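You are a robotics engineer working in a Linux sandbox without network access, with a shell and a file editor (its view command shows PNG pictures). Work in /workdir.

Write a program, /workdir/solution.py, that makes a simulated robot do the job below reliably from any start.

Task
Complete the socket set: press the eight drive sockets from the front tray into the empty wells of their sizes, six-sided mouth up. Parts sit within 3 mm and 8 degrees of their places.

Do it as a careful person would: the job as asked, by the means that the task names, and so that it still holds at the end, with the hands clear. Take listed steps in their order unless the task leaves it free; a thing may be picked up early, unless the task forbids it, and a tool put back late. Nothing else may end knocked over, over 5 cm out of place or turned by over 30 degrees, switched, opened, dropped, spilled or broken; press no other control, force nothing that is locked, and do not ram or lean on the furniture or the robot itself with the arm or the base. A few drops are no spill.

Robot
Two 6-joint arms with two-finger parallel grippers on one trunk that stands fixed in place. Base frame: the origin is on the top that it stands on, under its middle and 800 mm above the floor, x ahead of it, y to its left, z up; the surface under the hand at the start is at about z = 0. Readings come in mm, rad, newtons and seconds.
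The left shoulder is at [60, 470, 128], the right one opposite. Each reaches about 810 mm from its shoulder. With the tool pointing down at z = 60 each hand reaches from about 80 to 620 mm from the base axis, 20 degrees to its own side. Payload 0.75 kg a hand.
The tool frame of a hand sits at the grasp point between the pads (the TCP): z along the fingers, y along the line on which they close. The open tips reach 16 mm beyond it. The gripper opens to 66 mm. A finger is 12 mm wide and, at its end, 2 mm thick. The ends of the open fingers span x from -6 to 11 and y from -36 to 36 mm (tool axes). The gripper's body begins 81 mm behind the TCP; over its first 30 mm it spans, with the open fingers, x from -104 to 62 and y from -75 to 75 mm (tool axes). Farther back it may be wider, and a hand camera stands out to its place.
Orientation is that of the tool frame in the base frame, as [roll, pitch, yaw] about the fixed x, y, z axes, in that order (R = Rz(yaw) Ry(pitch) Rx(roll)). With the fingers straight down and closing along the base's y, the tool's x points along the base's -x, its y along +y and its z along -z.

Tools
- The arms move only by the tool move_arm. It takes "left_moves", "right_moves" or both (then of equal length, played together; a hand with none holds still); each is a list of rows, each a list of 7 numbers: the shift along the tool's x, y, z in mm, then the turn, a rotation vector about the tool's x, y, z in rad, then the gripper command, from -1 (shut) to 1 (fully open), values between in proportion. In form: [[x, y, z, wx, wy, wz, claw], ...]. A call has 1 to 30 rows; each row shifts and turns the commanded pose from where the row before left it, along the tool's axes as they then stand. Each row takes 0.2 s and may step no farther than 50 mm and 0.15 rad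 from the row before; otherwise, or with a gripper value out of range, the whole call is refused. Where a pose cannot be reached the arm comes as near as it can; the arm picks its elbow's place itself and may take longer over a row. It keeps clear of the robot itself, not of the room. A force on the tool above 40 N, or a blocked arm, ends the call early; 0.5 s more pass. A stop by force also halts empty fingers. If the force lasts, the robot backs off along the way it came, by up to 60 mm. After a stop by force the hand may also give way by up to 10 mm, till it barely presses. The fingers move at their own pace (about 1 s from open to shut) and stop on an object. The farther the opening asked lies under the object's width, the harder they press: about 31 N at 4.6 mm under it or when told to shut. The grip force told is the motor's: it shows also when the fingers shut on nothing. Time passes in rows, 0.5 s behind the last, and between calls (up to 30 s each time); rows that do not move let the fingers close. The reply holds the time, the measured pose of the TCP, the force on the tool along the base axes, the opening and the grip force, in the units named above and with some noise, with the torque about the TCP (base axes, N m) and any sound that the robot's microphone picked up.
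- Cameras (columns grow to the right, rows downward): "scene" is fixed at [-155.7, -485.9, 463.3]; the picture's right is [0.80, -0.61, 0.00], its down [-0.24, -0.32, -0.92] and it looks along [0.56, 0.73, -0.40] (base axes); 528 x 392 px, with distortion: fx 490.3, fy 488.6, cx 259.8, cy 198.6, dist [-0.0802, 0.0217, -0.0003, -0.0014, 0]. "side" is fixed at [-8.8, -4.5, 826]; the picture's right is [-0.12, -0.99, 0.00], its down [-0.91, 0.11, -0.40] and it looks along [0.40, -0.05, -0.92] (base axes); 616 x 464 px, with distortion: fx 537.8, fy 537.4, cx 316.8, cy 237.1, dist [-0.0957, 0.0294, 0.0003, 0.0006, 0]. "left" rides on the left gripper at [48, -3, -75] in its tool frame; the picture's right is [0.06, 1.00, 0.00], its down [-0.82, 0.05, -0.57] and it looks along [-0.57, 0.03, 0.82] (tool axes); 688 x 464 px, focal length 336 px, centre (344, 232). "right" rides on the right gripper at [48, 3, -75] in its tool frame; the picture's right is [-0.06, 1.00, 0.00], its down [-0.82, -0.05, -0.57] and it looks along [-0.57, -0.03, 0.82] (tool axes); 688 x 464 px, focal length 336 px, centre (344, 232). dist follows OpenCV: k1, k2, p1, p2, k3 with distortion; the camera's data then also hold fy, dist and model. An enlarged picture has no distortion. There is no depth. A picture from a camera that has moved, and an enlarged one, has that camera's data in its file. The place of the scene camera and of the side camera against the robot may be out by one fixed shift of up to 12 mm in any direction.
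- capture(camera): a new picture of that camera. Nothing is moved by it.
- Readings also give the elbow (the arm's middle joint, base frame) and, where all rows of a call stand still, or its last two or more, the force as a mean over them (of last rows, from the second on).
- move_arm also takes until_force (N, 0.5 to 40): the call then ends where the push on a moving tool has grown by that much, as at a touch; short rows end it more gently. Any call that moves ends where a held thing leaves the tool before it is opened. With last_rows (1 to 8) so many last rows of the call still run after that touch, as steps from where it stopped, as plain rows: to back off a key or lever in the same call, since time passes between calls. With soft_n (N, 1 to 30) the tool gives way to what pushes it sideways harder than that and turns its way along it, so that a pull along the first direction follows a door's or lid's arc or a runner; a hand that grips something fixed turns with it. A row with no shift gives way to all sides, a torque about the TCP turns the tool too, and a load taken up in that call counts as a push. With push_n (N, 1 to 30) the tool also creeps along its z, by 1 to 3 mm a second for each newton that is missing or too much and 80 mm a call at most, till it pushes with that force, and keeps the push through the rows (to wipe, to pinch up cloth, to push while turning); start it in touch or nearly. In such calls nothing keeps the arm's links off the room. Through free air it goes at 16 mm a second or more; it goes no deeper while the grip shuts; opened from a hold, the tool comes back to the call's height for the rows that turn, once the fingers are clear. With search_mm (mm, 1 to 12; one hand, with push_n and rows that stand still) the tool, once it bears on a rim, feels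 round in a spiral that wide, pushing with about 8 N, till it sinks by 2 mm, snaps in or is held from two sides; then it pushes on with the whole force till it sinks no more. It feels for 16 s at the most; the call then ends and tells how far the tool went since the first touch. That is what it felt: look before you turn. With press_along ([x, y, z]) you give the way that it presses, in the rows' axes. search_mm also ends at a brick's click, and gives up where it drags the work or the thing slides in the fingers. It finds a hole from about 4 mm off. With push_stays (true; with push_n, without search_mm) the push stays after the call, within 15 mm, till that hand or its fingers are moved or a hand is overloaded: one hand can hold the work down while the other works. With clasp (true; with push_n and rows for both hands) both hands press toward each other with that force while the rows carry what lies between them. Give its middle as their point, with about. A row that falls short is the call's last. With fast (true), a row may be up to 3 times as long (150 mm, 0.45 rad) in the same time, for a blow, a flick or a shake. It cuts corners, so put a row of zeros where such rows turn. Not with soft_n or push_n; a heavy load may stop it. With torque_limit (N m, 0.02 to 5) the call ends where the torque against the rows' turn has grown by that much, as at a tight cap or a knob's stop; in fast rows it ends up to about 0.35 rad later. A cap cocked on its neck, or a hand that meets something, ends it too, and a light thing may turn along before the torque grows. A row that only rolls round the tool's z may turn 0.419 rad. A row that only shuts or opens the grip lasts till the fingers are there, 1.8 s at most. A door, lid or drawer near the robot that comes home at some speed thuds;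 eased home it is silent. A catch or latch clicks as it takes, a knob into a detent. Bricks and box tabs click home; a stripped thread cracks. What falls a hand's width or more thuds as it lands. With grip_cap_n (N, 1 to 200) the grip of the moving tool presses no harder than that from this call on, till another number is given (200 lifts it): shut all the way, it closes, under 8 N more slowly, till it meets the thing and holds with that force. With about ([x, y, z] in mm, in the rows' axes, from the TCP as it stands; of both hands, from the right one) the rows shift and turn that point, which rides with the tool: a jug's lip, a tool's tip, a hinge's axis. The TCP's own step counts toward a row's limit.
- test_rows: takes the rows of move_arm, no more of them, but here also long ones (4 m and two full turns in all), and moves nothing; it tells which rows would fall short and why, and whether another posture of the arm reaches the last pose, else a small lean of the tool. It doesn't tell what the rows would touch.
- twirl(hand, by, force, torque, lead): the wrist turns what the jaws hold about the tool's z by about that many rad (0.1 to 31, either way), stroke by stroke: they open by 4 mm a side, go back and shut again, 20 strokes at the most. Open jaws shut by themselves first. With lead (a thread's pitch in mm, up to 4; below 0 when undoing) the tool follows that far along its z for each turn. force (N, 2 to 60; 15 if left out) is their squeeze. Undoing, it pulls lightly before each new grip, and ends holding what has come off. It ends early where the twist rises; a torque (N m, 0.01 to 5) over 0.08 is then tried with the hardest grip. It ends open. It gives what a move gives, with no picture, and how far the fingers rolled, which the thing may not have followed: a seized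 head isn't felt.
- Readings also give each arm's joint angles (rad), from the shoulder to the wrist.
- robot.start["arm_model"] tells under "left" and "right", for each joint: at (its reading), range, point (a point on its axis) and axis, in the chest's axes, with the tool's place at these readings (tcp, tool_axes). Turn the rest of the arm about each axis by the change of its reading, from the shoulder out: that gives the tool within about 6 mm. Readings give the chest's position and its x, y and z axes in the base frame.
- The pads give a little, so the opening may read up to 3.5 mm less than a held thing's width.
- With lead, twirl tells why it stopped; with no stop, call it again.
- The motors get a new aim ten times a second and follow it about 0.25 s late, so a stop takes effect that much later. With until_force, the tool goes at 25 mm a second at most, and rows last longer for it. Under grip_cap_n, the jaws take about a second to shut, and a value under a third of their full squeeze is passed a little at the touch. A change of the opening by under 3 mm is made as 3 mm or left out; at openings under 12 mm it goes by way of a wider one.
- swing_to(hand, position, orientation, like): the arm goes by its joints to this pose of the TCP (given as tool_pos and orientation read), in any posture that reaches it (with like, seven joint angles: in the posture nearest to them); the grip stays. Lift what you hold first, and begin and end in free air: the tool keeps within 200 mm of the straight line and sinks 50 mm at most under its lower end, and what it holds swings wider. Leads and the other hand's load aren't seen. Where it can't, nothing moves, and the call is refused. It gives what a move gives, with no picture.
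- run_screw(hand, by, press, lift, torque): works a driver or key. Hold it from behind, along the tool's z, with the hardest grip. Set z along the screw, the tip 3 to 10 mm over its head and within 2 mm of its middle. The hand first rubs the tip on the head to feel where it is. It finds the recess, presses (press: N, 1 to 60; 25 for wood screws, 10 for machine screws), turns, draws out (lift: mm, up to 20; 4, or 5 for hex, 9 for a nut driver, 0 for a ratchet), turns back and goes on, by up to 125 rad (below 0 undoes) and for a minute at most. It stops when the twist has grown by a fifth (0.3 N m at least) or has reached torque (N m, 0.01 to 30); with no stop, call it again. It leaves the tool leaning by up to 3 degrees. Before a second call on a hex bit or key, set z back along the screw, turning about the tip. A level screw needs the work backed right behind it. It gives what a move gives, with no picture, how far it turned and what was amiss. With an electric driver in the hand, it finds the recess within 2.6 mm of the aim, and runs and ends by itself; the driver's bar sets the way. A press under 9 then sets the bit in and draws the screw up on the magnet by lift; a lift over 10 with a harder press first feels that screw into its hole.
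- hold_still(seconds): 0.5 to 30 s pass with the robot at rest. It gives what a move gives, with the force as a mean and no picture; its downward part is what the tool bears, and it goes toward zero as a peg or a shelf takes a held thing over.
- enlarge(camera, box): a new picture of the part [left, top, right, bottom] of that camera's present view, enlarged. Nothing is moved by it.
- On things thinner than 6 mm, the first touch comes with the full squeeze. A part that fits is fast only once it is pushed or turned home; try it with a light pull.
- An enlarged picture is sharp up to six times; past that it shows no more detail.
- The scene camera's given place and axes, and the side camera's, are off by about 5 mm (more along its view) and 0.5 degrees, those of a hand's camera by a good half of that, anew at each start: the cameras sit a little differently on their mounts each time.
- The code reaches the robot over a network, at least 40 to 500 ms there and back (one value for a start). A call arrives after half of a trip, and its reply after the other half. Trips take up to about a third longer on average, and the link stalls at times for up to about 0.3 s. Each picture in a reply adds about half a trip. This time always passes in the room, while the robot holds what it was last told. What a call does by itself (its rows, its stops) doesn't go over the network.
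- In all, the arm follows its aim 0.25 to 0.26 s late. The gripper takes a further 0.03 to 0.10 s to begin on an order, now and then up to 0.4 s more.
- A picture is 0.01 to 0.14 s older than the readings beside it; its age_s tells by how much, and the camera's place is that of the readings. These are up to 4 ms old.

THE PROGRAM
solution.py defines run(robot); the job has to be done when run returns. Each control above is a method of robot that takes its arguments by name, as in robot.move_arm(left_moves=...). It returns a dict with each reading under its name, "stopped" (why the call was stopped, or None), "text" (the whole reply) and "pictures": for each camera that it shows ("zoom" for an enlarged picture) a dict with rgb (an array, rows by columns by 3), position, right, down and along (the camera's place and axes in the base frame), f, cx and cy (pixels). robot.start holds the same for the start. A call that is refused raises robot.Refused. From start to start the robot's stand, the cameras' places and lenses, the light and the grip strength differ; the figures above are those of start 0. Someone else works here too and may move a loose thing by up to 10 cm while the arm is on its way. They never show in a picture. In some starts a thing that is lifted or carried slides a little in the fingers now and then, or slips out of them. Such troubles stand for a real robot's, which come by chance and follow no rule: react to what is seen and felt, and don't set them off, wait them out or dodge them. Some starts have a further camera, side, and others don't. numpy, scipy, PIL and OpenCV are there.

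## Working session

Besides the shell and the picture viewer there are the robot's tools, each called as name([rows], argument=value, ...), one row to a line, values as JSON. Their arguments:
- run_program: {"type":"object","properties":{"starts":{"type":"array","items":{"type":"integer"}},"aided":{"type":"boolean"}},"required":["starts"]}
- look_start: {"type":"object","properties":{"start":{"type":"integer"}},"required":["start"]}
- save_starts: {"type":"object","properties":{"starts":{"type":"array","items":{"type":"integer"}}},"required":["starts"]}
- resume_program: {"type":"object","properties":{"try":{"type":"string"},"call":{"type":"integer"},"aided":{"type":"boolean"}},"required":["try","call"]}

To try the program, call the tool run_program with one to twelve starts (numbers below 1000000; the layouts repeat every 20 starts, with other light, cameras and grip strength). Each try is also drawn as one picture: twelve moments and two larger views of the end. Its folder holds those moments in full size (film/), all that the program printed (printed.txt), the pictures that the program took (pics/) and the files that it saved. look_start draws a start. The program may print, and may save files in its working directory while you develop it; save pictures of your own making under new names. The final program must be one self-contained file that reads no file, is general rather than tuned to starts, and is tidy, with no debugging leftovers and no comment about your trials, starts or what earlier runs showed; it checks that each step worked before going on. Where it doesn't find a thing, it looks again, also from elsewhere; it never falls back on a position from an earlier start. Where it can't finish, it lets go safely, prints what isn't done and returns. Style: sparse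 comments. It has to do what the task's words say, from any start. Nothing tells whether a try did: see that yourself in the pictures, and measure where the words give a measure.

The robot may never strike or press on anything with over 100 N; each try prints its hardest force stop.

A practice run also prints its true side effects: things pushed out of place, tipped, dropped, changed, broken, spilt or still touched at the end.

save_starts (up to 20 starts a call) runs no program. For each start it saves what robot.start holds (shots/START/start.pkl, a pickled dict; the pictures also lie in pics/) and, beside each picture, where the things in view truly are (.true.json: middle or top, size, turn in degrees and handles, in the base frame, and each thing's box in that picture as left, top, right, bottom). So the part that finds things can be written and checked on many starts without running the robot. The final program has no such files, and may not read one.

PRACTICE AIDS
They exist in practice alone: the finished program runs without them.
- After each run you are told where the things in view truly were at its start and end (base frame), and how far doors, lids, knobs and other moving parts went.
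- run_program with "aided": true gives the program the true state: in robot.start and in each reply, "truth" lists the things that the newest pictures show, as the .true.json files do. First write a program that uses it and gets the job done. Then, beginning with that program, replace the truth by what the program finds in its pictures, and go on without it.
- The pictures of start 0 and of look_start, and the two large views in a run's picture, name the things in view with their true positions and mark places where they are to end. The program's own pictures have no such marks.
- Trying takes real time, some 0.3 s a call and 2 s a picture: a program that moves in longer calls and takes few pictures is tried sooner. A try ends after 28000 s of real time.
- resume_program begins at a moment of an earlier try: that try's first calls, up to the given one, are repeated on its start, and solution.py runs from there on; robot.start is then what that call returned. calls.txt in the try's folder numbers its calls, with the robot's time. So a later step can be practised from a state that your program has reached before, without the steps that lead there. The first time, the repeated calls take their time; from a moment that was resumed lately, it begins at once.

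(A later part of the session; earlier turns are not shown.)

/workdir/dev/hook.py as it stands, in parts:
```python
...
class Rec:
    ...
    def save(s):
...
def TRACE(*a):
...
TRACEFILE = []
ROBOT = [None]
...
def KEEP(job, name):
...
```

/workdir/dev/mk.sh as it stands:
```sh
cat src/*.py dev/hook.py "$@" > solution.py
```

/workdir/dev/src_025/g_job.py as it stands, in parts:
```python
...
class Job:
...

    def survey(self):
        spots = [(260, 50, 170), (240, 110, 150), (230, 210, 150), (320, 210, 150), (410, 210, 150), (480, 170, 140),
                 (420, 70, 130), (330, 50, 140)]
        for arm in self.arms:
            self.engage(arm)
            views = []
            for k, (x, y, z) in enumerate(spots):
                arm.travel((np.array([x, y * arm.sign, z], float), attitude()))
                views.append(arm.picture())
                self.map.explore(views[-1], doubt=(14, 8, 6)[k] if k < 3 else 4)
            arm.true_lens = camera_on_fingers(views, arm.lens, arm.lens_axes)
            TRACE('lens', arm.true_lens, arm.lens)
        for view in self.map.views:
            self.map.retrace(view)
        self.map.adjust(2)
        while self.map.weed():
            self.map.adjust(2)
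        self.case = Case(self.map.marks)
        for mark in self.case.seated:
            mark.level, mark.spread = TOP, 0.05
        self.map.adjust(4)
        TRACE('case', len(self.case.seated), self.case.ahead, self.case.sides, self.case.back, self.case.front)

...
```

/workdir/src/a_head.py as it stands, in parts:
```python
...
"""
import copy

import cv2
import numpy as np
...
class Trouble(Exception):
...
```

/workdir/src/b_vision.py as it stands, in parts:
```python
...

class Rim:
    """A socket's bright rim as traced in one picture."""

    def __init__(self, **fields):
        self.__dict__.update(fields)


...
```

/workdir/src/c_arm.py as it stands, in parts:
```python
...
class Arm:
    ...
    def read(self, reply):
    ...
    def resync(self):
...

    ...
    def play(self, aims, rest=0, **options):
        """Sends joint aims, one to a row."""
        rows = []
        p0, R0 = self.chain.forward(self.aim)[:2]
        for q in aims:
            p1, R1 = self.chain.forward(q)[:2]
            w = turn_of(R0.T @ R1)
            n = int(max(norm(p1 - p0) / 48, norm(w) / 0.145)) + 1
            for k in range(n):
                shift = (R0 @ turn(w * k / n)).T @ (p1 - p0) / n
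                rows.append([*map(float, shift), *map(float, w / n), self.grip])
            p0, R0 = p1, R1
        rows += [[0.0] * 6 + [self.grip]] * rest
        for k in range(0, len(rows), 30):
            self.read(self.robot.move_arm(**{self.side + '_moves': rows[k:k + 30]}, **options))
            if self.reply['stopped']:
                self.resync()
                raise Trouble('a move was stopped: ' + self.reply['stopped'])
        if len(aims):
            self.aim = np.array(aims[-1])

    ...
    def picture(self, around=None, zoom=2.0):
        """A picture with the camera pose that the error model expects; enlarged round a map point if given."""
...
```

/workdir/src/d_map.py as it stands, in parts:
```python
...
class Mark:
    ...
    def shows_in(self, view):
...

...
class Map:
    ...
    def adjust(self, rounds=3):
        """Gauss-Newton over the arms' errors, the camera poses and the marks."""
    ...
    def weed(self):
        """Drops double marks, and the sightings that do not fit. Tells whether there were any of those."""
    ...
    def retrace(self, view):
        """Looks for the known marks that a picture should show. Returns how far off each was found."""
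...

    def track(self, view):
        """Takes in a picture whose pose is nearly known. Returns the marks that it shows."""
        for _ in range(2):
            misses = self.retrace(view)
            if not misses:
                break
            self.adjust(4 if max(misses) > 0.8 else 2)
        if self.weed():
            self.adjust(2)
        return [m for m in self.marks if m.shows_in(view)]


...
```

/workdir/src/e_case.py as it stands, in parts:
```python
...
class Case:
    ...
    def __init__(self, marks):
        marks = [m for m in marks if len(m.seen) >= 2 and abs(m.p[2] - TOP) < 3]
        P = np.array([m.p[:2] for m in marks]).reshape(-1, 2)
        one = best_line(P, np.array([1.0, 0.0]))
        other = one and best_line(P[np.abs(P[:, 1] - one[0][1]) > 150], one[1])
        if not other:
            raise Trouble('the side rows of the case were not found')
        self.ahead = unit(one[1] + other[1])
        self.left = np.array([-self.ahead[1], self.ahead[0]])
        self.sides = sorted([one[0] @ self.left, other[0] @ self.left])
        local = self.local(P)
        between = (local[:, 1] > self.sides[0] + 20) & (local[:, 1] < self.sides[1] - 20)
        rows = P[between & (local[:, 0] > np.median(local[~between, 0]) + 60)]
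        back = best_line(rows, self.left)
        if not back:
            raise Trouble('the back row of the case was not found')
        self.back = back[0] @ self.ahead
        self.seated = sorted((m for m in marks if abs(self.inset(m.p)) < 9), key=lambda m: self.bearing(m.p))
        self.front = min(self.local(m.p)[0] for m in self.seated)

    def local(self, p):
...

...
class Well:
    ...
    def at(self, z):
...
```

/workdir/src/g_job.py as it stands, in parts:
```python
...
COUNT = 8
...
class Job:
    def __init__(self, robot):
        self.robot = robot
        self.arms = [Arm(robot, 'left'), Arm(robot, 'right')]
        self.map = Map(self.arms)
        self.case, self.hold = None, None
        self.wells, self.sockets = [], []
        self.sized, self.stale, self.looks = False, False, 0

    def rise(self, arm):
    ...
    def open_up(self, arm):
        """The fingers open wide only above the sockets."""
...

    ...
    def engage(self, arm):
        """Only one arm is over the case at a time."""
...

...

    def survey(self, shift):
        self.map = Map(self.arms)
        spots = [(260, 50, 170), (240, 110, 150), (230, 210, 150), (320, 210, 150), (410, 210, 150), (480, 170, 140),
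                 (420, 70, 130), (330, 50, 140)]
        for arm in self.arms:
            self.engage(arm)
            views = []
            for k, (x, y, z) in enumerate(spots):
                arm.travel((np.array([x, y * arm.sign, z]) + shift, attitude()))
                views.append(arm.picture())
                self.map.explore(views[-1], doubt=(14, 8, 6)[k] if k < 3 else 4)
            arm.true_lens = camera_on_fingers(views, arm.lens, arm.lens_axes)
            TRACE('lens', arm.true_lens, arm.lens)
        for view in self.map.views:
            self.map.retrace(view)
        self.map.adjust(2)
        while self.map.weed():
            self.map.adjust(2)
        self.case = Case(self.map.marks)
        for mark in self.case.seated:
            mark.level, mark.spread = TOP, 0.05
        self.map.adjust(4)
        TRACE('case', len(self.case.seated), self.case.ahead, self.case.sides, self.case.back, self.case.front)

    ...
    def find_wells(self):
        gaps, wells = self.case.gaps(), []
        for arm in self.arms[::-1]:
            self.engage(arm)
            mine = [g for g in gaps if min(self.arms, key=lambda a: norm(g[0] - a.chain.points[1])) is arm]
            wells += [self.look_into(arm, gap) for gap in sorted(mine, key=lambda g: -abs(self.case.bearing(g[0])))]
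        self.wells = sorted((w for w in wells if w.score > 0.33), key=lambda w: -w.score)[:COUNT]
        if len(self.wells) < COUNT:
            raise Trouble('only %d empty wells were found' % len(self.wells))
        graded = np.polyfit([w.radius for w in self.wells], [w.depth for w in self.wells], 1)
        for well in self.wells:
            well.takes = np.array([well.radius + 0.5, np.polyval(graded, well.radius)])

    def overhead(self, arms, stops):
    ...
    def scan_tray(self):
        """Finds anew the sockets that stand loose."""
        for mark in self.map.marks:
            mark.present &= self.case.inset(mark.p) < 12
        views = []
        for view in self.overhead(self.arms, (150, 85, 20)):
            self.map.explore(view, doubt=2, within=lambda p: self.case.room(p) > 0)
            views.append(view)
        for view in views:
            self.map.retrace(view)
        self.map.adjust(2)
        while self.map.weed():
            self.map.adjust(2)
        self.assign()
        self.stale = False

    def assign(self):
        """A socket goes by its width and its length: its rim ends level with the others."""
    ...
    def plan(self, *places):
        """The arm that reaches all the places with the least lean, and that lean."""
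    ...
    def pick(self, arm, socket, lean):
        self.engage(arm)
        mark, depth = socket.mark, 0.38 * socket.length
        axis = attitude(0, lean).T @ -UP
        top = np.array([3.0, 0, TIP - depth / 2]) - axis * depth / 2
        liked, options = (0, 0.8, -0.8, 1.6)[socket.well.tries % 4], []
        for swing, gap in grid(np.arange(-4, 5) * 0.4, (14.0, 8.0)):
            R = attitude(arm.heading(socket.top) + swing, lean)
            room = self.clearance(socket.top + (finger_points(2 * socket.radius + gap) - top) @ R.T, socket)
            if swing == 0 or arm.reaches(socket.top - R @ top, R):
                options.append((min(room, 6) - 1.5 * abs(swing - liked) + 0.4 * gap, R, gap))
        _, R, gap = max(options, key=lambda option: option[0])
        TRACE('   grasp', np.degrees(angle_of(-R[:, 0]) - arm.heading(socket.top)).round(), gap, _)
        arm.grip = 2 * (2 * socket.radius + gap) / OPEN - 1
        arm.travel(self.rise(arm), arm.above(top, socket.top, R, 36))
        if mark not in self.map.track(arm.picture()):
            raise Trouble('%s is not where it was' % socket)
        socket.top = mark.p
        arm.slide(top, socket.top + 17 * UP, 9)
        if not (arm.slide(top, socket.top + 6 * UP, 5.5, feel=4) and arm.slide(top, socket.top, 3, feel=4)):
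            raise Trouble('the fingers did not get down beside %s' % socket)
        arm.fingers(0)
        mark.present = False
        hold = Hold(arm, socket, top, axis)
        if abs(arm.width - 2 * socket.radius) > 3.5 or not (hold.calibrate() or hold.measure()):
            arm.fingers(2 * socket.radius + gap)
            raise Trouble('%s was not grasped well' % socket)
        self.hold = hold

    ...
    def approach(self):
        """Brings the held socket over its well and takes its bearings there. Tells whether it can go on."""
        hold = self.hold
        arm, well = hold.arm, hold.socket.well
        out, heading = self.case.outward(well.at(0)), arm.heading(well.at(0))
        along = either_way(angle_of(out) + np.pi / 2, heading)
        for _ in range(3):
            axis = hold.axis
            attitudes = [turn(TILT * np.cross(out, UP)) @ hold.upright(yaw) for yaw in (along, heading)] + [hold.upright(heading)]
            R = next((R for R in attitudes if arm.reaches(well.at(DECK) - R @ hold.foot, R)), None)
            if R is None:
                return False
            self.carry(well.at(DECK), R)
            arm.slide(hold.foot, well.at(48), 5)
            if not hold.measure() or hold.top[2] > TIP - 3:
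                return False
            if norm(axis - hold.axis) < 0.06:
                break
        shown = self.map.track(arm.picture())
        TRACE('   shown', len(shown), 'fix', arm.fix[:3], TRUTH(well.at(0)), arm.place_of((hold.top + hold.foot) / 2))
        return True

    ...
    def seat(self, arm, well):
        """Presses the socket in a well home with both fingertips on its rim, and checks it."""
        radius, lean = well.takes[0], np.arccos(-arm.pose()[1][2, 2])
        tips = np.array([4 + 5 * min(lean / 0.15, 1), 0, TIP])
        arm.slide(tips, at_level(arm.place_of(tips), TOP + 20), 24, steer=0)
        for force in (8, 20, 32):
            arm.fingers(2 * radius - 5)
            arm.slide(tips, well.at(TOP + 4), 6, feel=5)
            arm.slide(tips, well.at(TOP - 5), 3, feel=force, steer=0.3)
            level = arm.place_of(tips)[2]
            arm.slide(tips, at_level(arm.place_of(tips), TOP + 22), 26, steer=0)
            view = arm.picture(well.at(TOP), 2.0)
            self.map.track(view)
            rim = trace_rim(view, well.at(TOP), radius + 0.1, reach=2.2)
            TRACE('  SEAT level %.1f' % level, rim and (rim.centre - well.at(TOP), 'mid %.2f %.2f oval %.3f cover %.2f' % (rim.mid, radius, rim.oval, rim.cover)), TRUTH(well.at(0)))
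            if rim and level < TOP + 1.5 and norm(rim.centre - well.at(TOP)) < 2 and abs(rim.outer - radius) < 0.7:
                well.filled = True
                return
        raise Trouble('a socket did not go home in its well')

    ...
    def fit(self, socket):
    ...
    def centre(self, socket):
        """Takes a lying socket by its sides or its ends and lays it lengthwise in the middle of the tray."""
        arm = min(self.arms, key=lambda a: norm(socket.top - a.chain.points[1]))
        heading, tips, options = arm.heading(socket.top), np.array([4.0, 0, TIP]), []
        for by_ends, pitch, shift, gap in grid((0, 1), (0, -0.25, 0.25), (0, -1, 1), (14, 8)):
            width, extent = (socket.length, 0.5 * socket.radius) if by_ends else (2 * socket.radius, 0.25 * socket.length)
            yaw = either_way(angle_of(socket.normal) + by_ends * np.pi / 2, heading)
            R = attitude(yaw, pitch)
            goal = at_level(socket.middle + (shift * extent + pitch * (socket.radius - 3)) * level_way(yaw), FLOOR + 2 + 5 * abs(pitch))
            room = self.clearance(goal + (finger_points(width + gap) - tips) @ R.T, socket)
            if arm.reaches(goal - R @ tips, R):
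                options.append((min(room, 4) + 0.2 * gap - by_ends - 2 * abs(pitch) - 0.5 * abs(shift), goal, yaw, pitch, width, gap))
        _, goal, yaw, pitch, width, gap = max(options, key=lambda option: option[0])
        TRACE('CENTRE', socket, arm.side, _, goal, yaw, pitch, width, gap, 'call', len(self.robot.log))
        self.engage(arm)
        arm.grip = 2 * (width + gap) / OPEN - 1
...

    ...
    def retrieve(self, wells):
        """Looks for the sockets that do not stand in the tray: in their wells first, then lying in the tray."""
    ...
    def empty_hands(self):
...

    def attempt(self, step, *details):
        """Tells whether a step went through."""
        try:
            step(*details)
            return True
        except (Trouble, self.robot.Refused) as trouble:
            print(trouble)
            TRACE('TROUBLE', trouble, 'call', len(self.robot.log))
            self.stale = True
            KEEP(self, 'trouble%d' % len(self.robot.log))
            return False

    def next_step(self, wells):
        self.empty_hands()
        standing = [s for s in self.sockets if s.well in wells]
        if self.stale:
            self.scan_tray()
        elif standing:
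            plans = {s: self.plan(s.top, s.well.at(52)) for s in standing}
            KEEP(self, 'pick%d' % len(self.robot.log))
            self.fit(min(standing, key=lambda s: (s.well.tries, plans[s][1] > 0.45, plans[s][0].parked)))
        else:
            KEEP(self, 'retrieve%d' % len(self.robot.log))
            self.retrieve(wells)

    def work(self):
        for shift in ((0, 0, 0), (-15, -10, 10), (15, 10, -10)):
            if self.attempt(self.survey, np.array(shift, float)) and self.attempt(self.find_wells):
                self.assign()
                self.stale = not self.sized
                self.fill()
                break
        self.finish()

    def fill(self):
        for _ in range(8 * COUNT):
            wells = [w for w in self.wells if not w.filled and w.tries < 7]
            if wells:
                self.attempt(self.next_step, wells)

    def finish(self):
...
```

```bash
cd /workdir && cp -r src dev/src_033 && python - <<'E'
import re
def sub(path, a, b, n=1):
    s = open(path).read()
    assert s.count(a) >= 1, (path, a)
    open(path, 'w').write(s.replace(a, b) if n == 0 else s.replace(a, b, n))

sub('src/c_arm.py', """            if self.reply['stopped']:
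                self.resync()
                raise Trouble('a move was stopped: ' + self.reply['stopped'])
""", """            if self.reply['stopped'] or 'out of reach' in self.reply['text']:
                self.resync()
                raise Trouble('a move fell short: %s' % (self.reply['stopped'] or 'out of reach'))
""")
sub('src/e_case.py', "        self.front = min(self.local(m.p)[0] for m in self.seated)\n", "")
sub('src/b_vision.py', '''class Rim:
    """A socket's bright rim as traced in one picture."""

    def __init__(self, **fields):
        self.__dict__.update(fields)
''', '''class Rim(SimpleNamespace):
    """A socket's bright rim as traced in one picture."""
''')
sub('src/a_head.py', "import copy\n", "import copy\nfrom types import SimpleNamespace\n")

g = 'src/g_job.py'
sub(g, """        self.sized, self.stale, self.looks = False, False, 0
""", """        self.missing, self.surveys, self.looks = COUNT, 0, 0
        self.mapped, self.sized, self.stale = False, False, False
""")
sub(g, """    def survey(self, shift):
        self.map = Map(self.arms)
""", """    def survey(self):
        \"\"\"Maps the case and the sockets in it, from other places each time.\"\"\"
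        self.map, shift = Map(self.arms), np.array([-15, -10, 10]) * (0, 1, -1)[self.surveys % 3]
        self.surveys += 1
""")
sub(g, """            self.engage(arm)
            views = []
            for k, (x, y, z) in enumerate(spots):
""", """            self.engage(arm)
            self.open_up(arm)
            views = []
            for k, (x, y, z) in enumerate(spots):
""")
sub(g, ", self.case.back, self.case.front)", ", self.case.back)")
sub(g, """key=lambda w: -w.score)[:COUNT]
        if len(self.wells) < COUNT:
            raise Trouble('only %d empty wells were found' % len(self.wells))
        graded = np.polyfit([w.radius for w in self.wells], [w.depth for w in self.wells], 1)
        for well in self.wells:
            well.takes = np.array([well.radius + 0.5, np.polyval(graded, well.radius)])
""", """key=lambda w: -w.score)[:self.missing]
        if len(self.wells) < self.missing:
            raise Trouble('only %d empty wells were found' % len(self.wells))
        graded = np.polyfit([w.radius for w in self.wells], [w.depth for w in self.wells], int(self.missing > 2))
        for well in self.wells:
            well.takes = np.array([well.radius + 0.5, np.polyval(graded, well.radius)])
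        self.mapped, self.sized = True, False
        self.assign()
        self.stale = not self.sized
""")
sub(g, """            views.append(view)
        for view in views:
            self.map.retrace(view)
        self.map.adjust(2)
        while self.map.weed():
            self.map.adjust(2)
        self.assign()
""", """            views.append(view)
        if sum(mark.shows_in(view) for mark in self.case.seated for view in views) < 6:
            self.mapped = False
            raise Trouble('the case is not where it was')
        self.map.complete(views)
        self.assign()
""")
sub(g, """        for view in self.map.views:
            self.map.retrace(view)
        self.map.adjust(2)
        while self.map.weed():
            self.map.adjust(2)
        self.case""", """        self.map.complete(self.map.views)
        self.case""")
sub('src/d_map.py', '''    def track(self, view):
''', '''    def complete(self, views):
        for view in views:
            self.retrace(view)
        self.adjust(2)
        while self.weed():
            self.adjust(2)

    def track(self, view):
''')
sub(g, """        shown = self.map.track(arm.picture())
        TRACE('   shown', len(shown), 'fix',""", """        self.map.track(arm.picture())
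        TRACE('   shown', 'fix',""")
sub(g, "                well.filled = True\n", "                well.filled, self.missing = True, self.missing - 1\n")
sub(g, """        _, goal, yaw, pitch, width, gap = max(options, key=lambda option: option[0])
""", """        if not options:
            raise Trouble('%s lies out of reach' % socket)
        _, goal, yaw, pitch, width, gap = max(options, key=lambda option: option[0])
""")
s = open(g).read()
i = s.index("    def attempt(self, step, *details):")
s = s[:i] + '''    def attempt(self, step, *details):
        """Tells whether a step went through."""
        try:
            step(*details)
            return True
        except (Trouble, self.robot.Refused, np.linalg.LinAlgError) as trouble:
            print(trouble)
            TRACE('TROUBLE', trouble, 'call', len(self.robot.log))
            self.stale = True
            KEEP(self, 'trouble%d' % len(self.robot.log))
            return False

    def next_step(self, wells):
        self.empty_hands()
        standing = [s for s in self.sockets if s.well in wells]
        if not self.mapped:
            self.survey()
            self.find_wells()
            KEEP(self, 'wells%d' % len(self.robot.log))
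        elif self.stale:
            self.scan_tray()
        elif standing:
            plans = {s: self.plan(s.top, s.well.at(52)) for s in standing}
            KEEP(self, 'pick%d' % len(self.robot.log))
            self.fit(min(standing, key=lambda s: (s.well.tries, plans[s][1] > 0.45, plans[s][0].parked)))
        else:
            KEEP(self, 'retrieve%d' % len(self.robot.log))
            self.retrieve(wells)

    def work(self):
        for _ in range(10 * COUNT):
            wells = [w for w in self.wells if not w.filled and w.tries < 7]
            if not (wells if self.mapped else self.surveys < 5):
                break
            self.attempt(self.next_step, wells)

    def finish(self):
        if not self.attempt(self.empty_hands):
            self.attempt(self.empty_hands)
        for arm in sorted(self.arms, key=lambda a: a.parked):
            self.attempt(self.park, arm)
        if self.missing:
            print('not done: %d of the %d sockets are not seated' % (self.missing, COUNT))
        else:
            print('all %d sockets are seated' % COUNT)


def run(robot):
    job = Job(robot)
    try:
        job.work()
    finally:
        job.finish()
'''
open(g, 'w').write(s)
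E
cat > dev/full.py <<'E'
_run = run
def run(robot):
    TRACEFILE.append(open('trace.txt', 'w'))
    robot = ROBOT[0] = Rec(robot)
    try:
        _run(robot)
    finally:
        robot.save()
E
cat > dev/final.sh <<'E'
cat src/*.py | grep -v '^ *\(TRACE\|KEEP\)(' | python -c "
import sys
sys.stdout.write(sys.stdin.read().rstrip() + '\n')" > ${1:-solution.py}
E
sh dev/final.sh /tmp/final.py; python -m pyflakes /tmp/final.py 2>&1 | head; python -c "import ast;ast.parse(open('/tmp/final.py').read())"; grep -n 'TRACE\|KEEP\|TRUTH\|\.log' /tmp/final.py; awk 'length>125' /tmp/final.py | wc -l; wc -l /tmp/final.py; df -h /workdir | tail -1; du -sh runs
```

```text
python3.13: No module named pyflakes
286:    image = cv2.GaussianBlur(np.log(view.gray + 25), (0, 0), sigma)
312:    image = cv2.GaussianBlur(np.log(np.percentile([v.gray for v in views], 75, axis=0) + 8), (0, 0), 0.7)
866:        flat = cv2.GaussianBlur(np.log(view.flatten(guess[2], lo, lo + 2 * half, scale) + 8), (0, 0), 1.6)
13
1512 /tmp/final.py
/dev/vda        252G  6.9G   75G   9% /
5.3G	runs
```

```bash
cd /workdir && sh dev/mk.sh dev/full.py && python -c "import solution"
```

```text
(no output)
```

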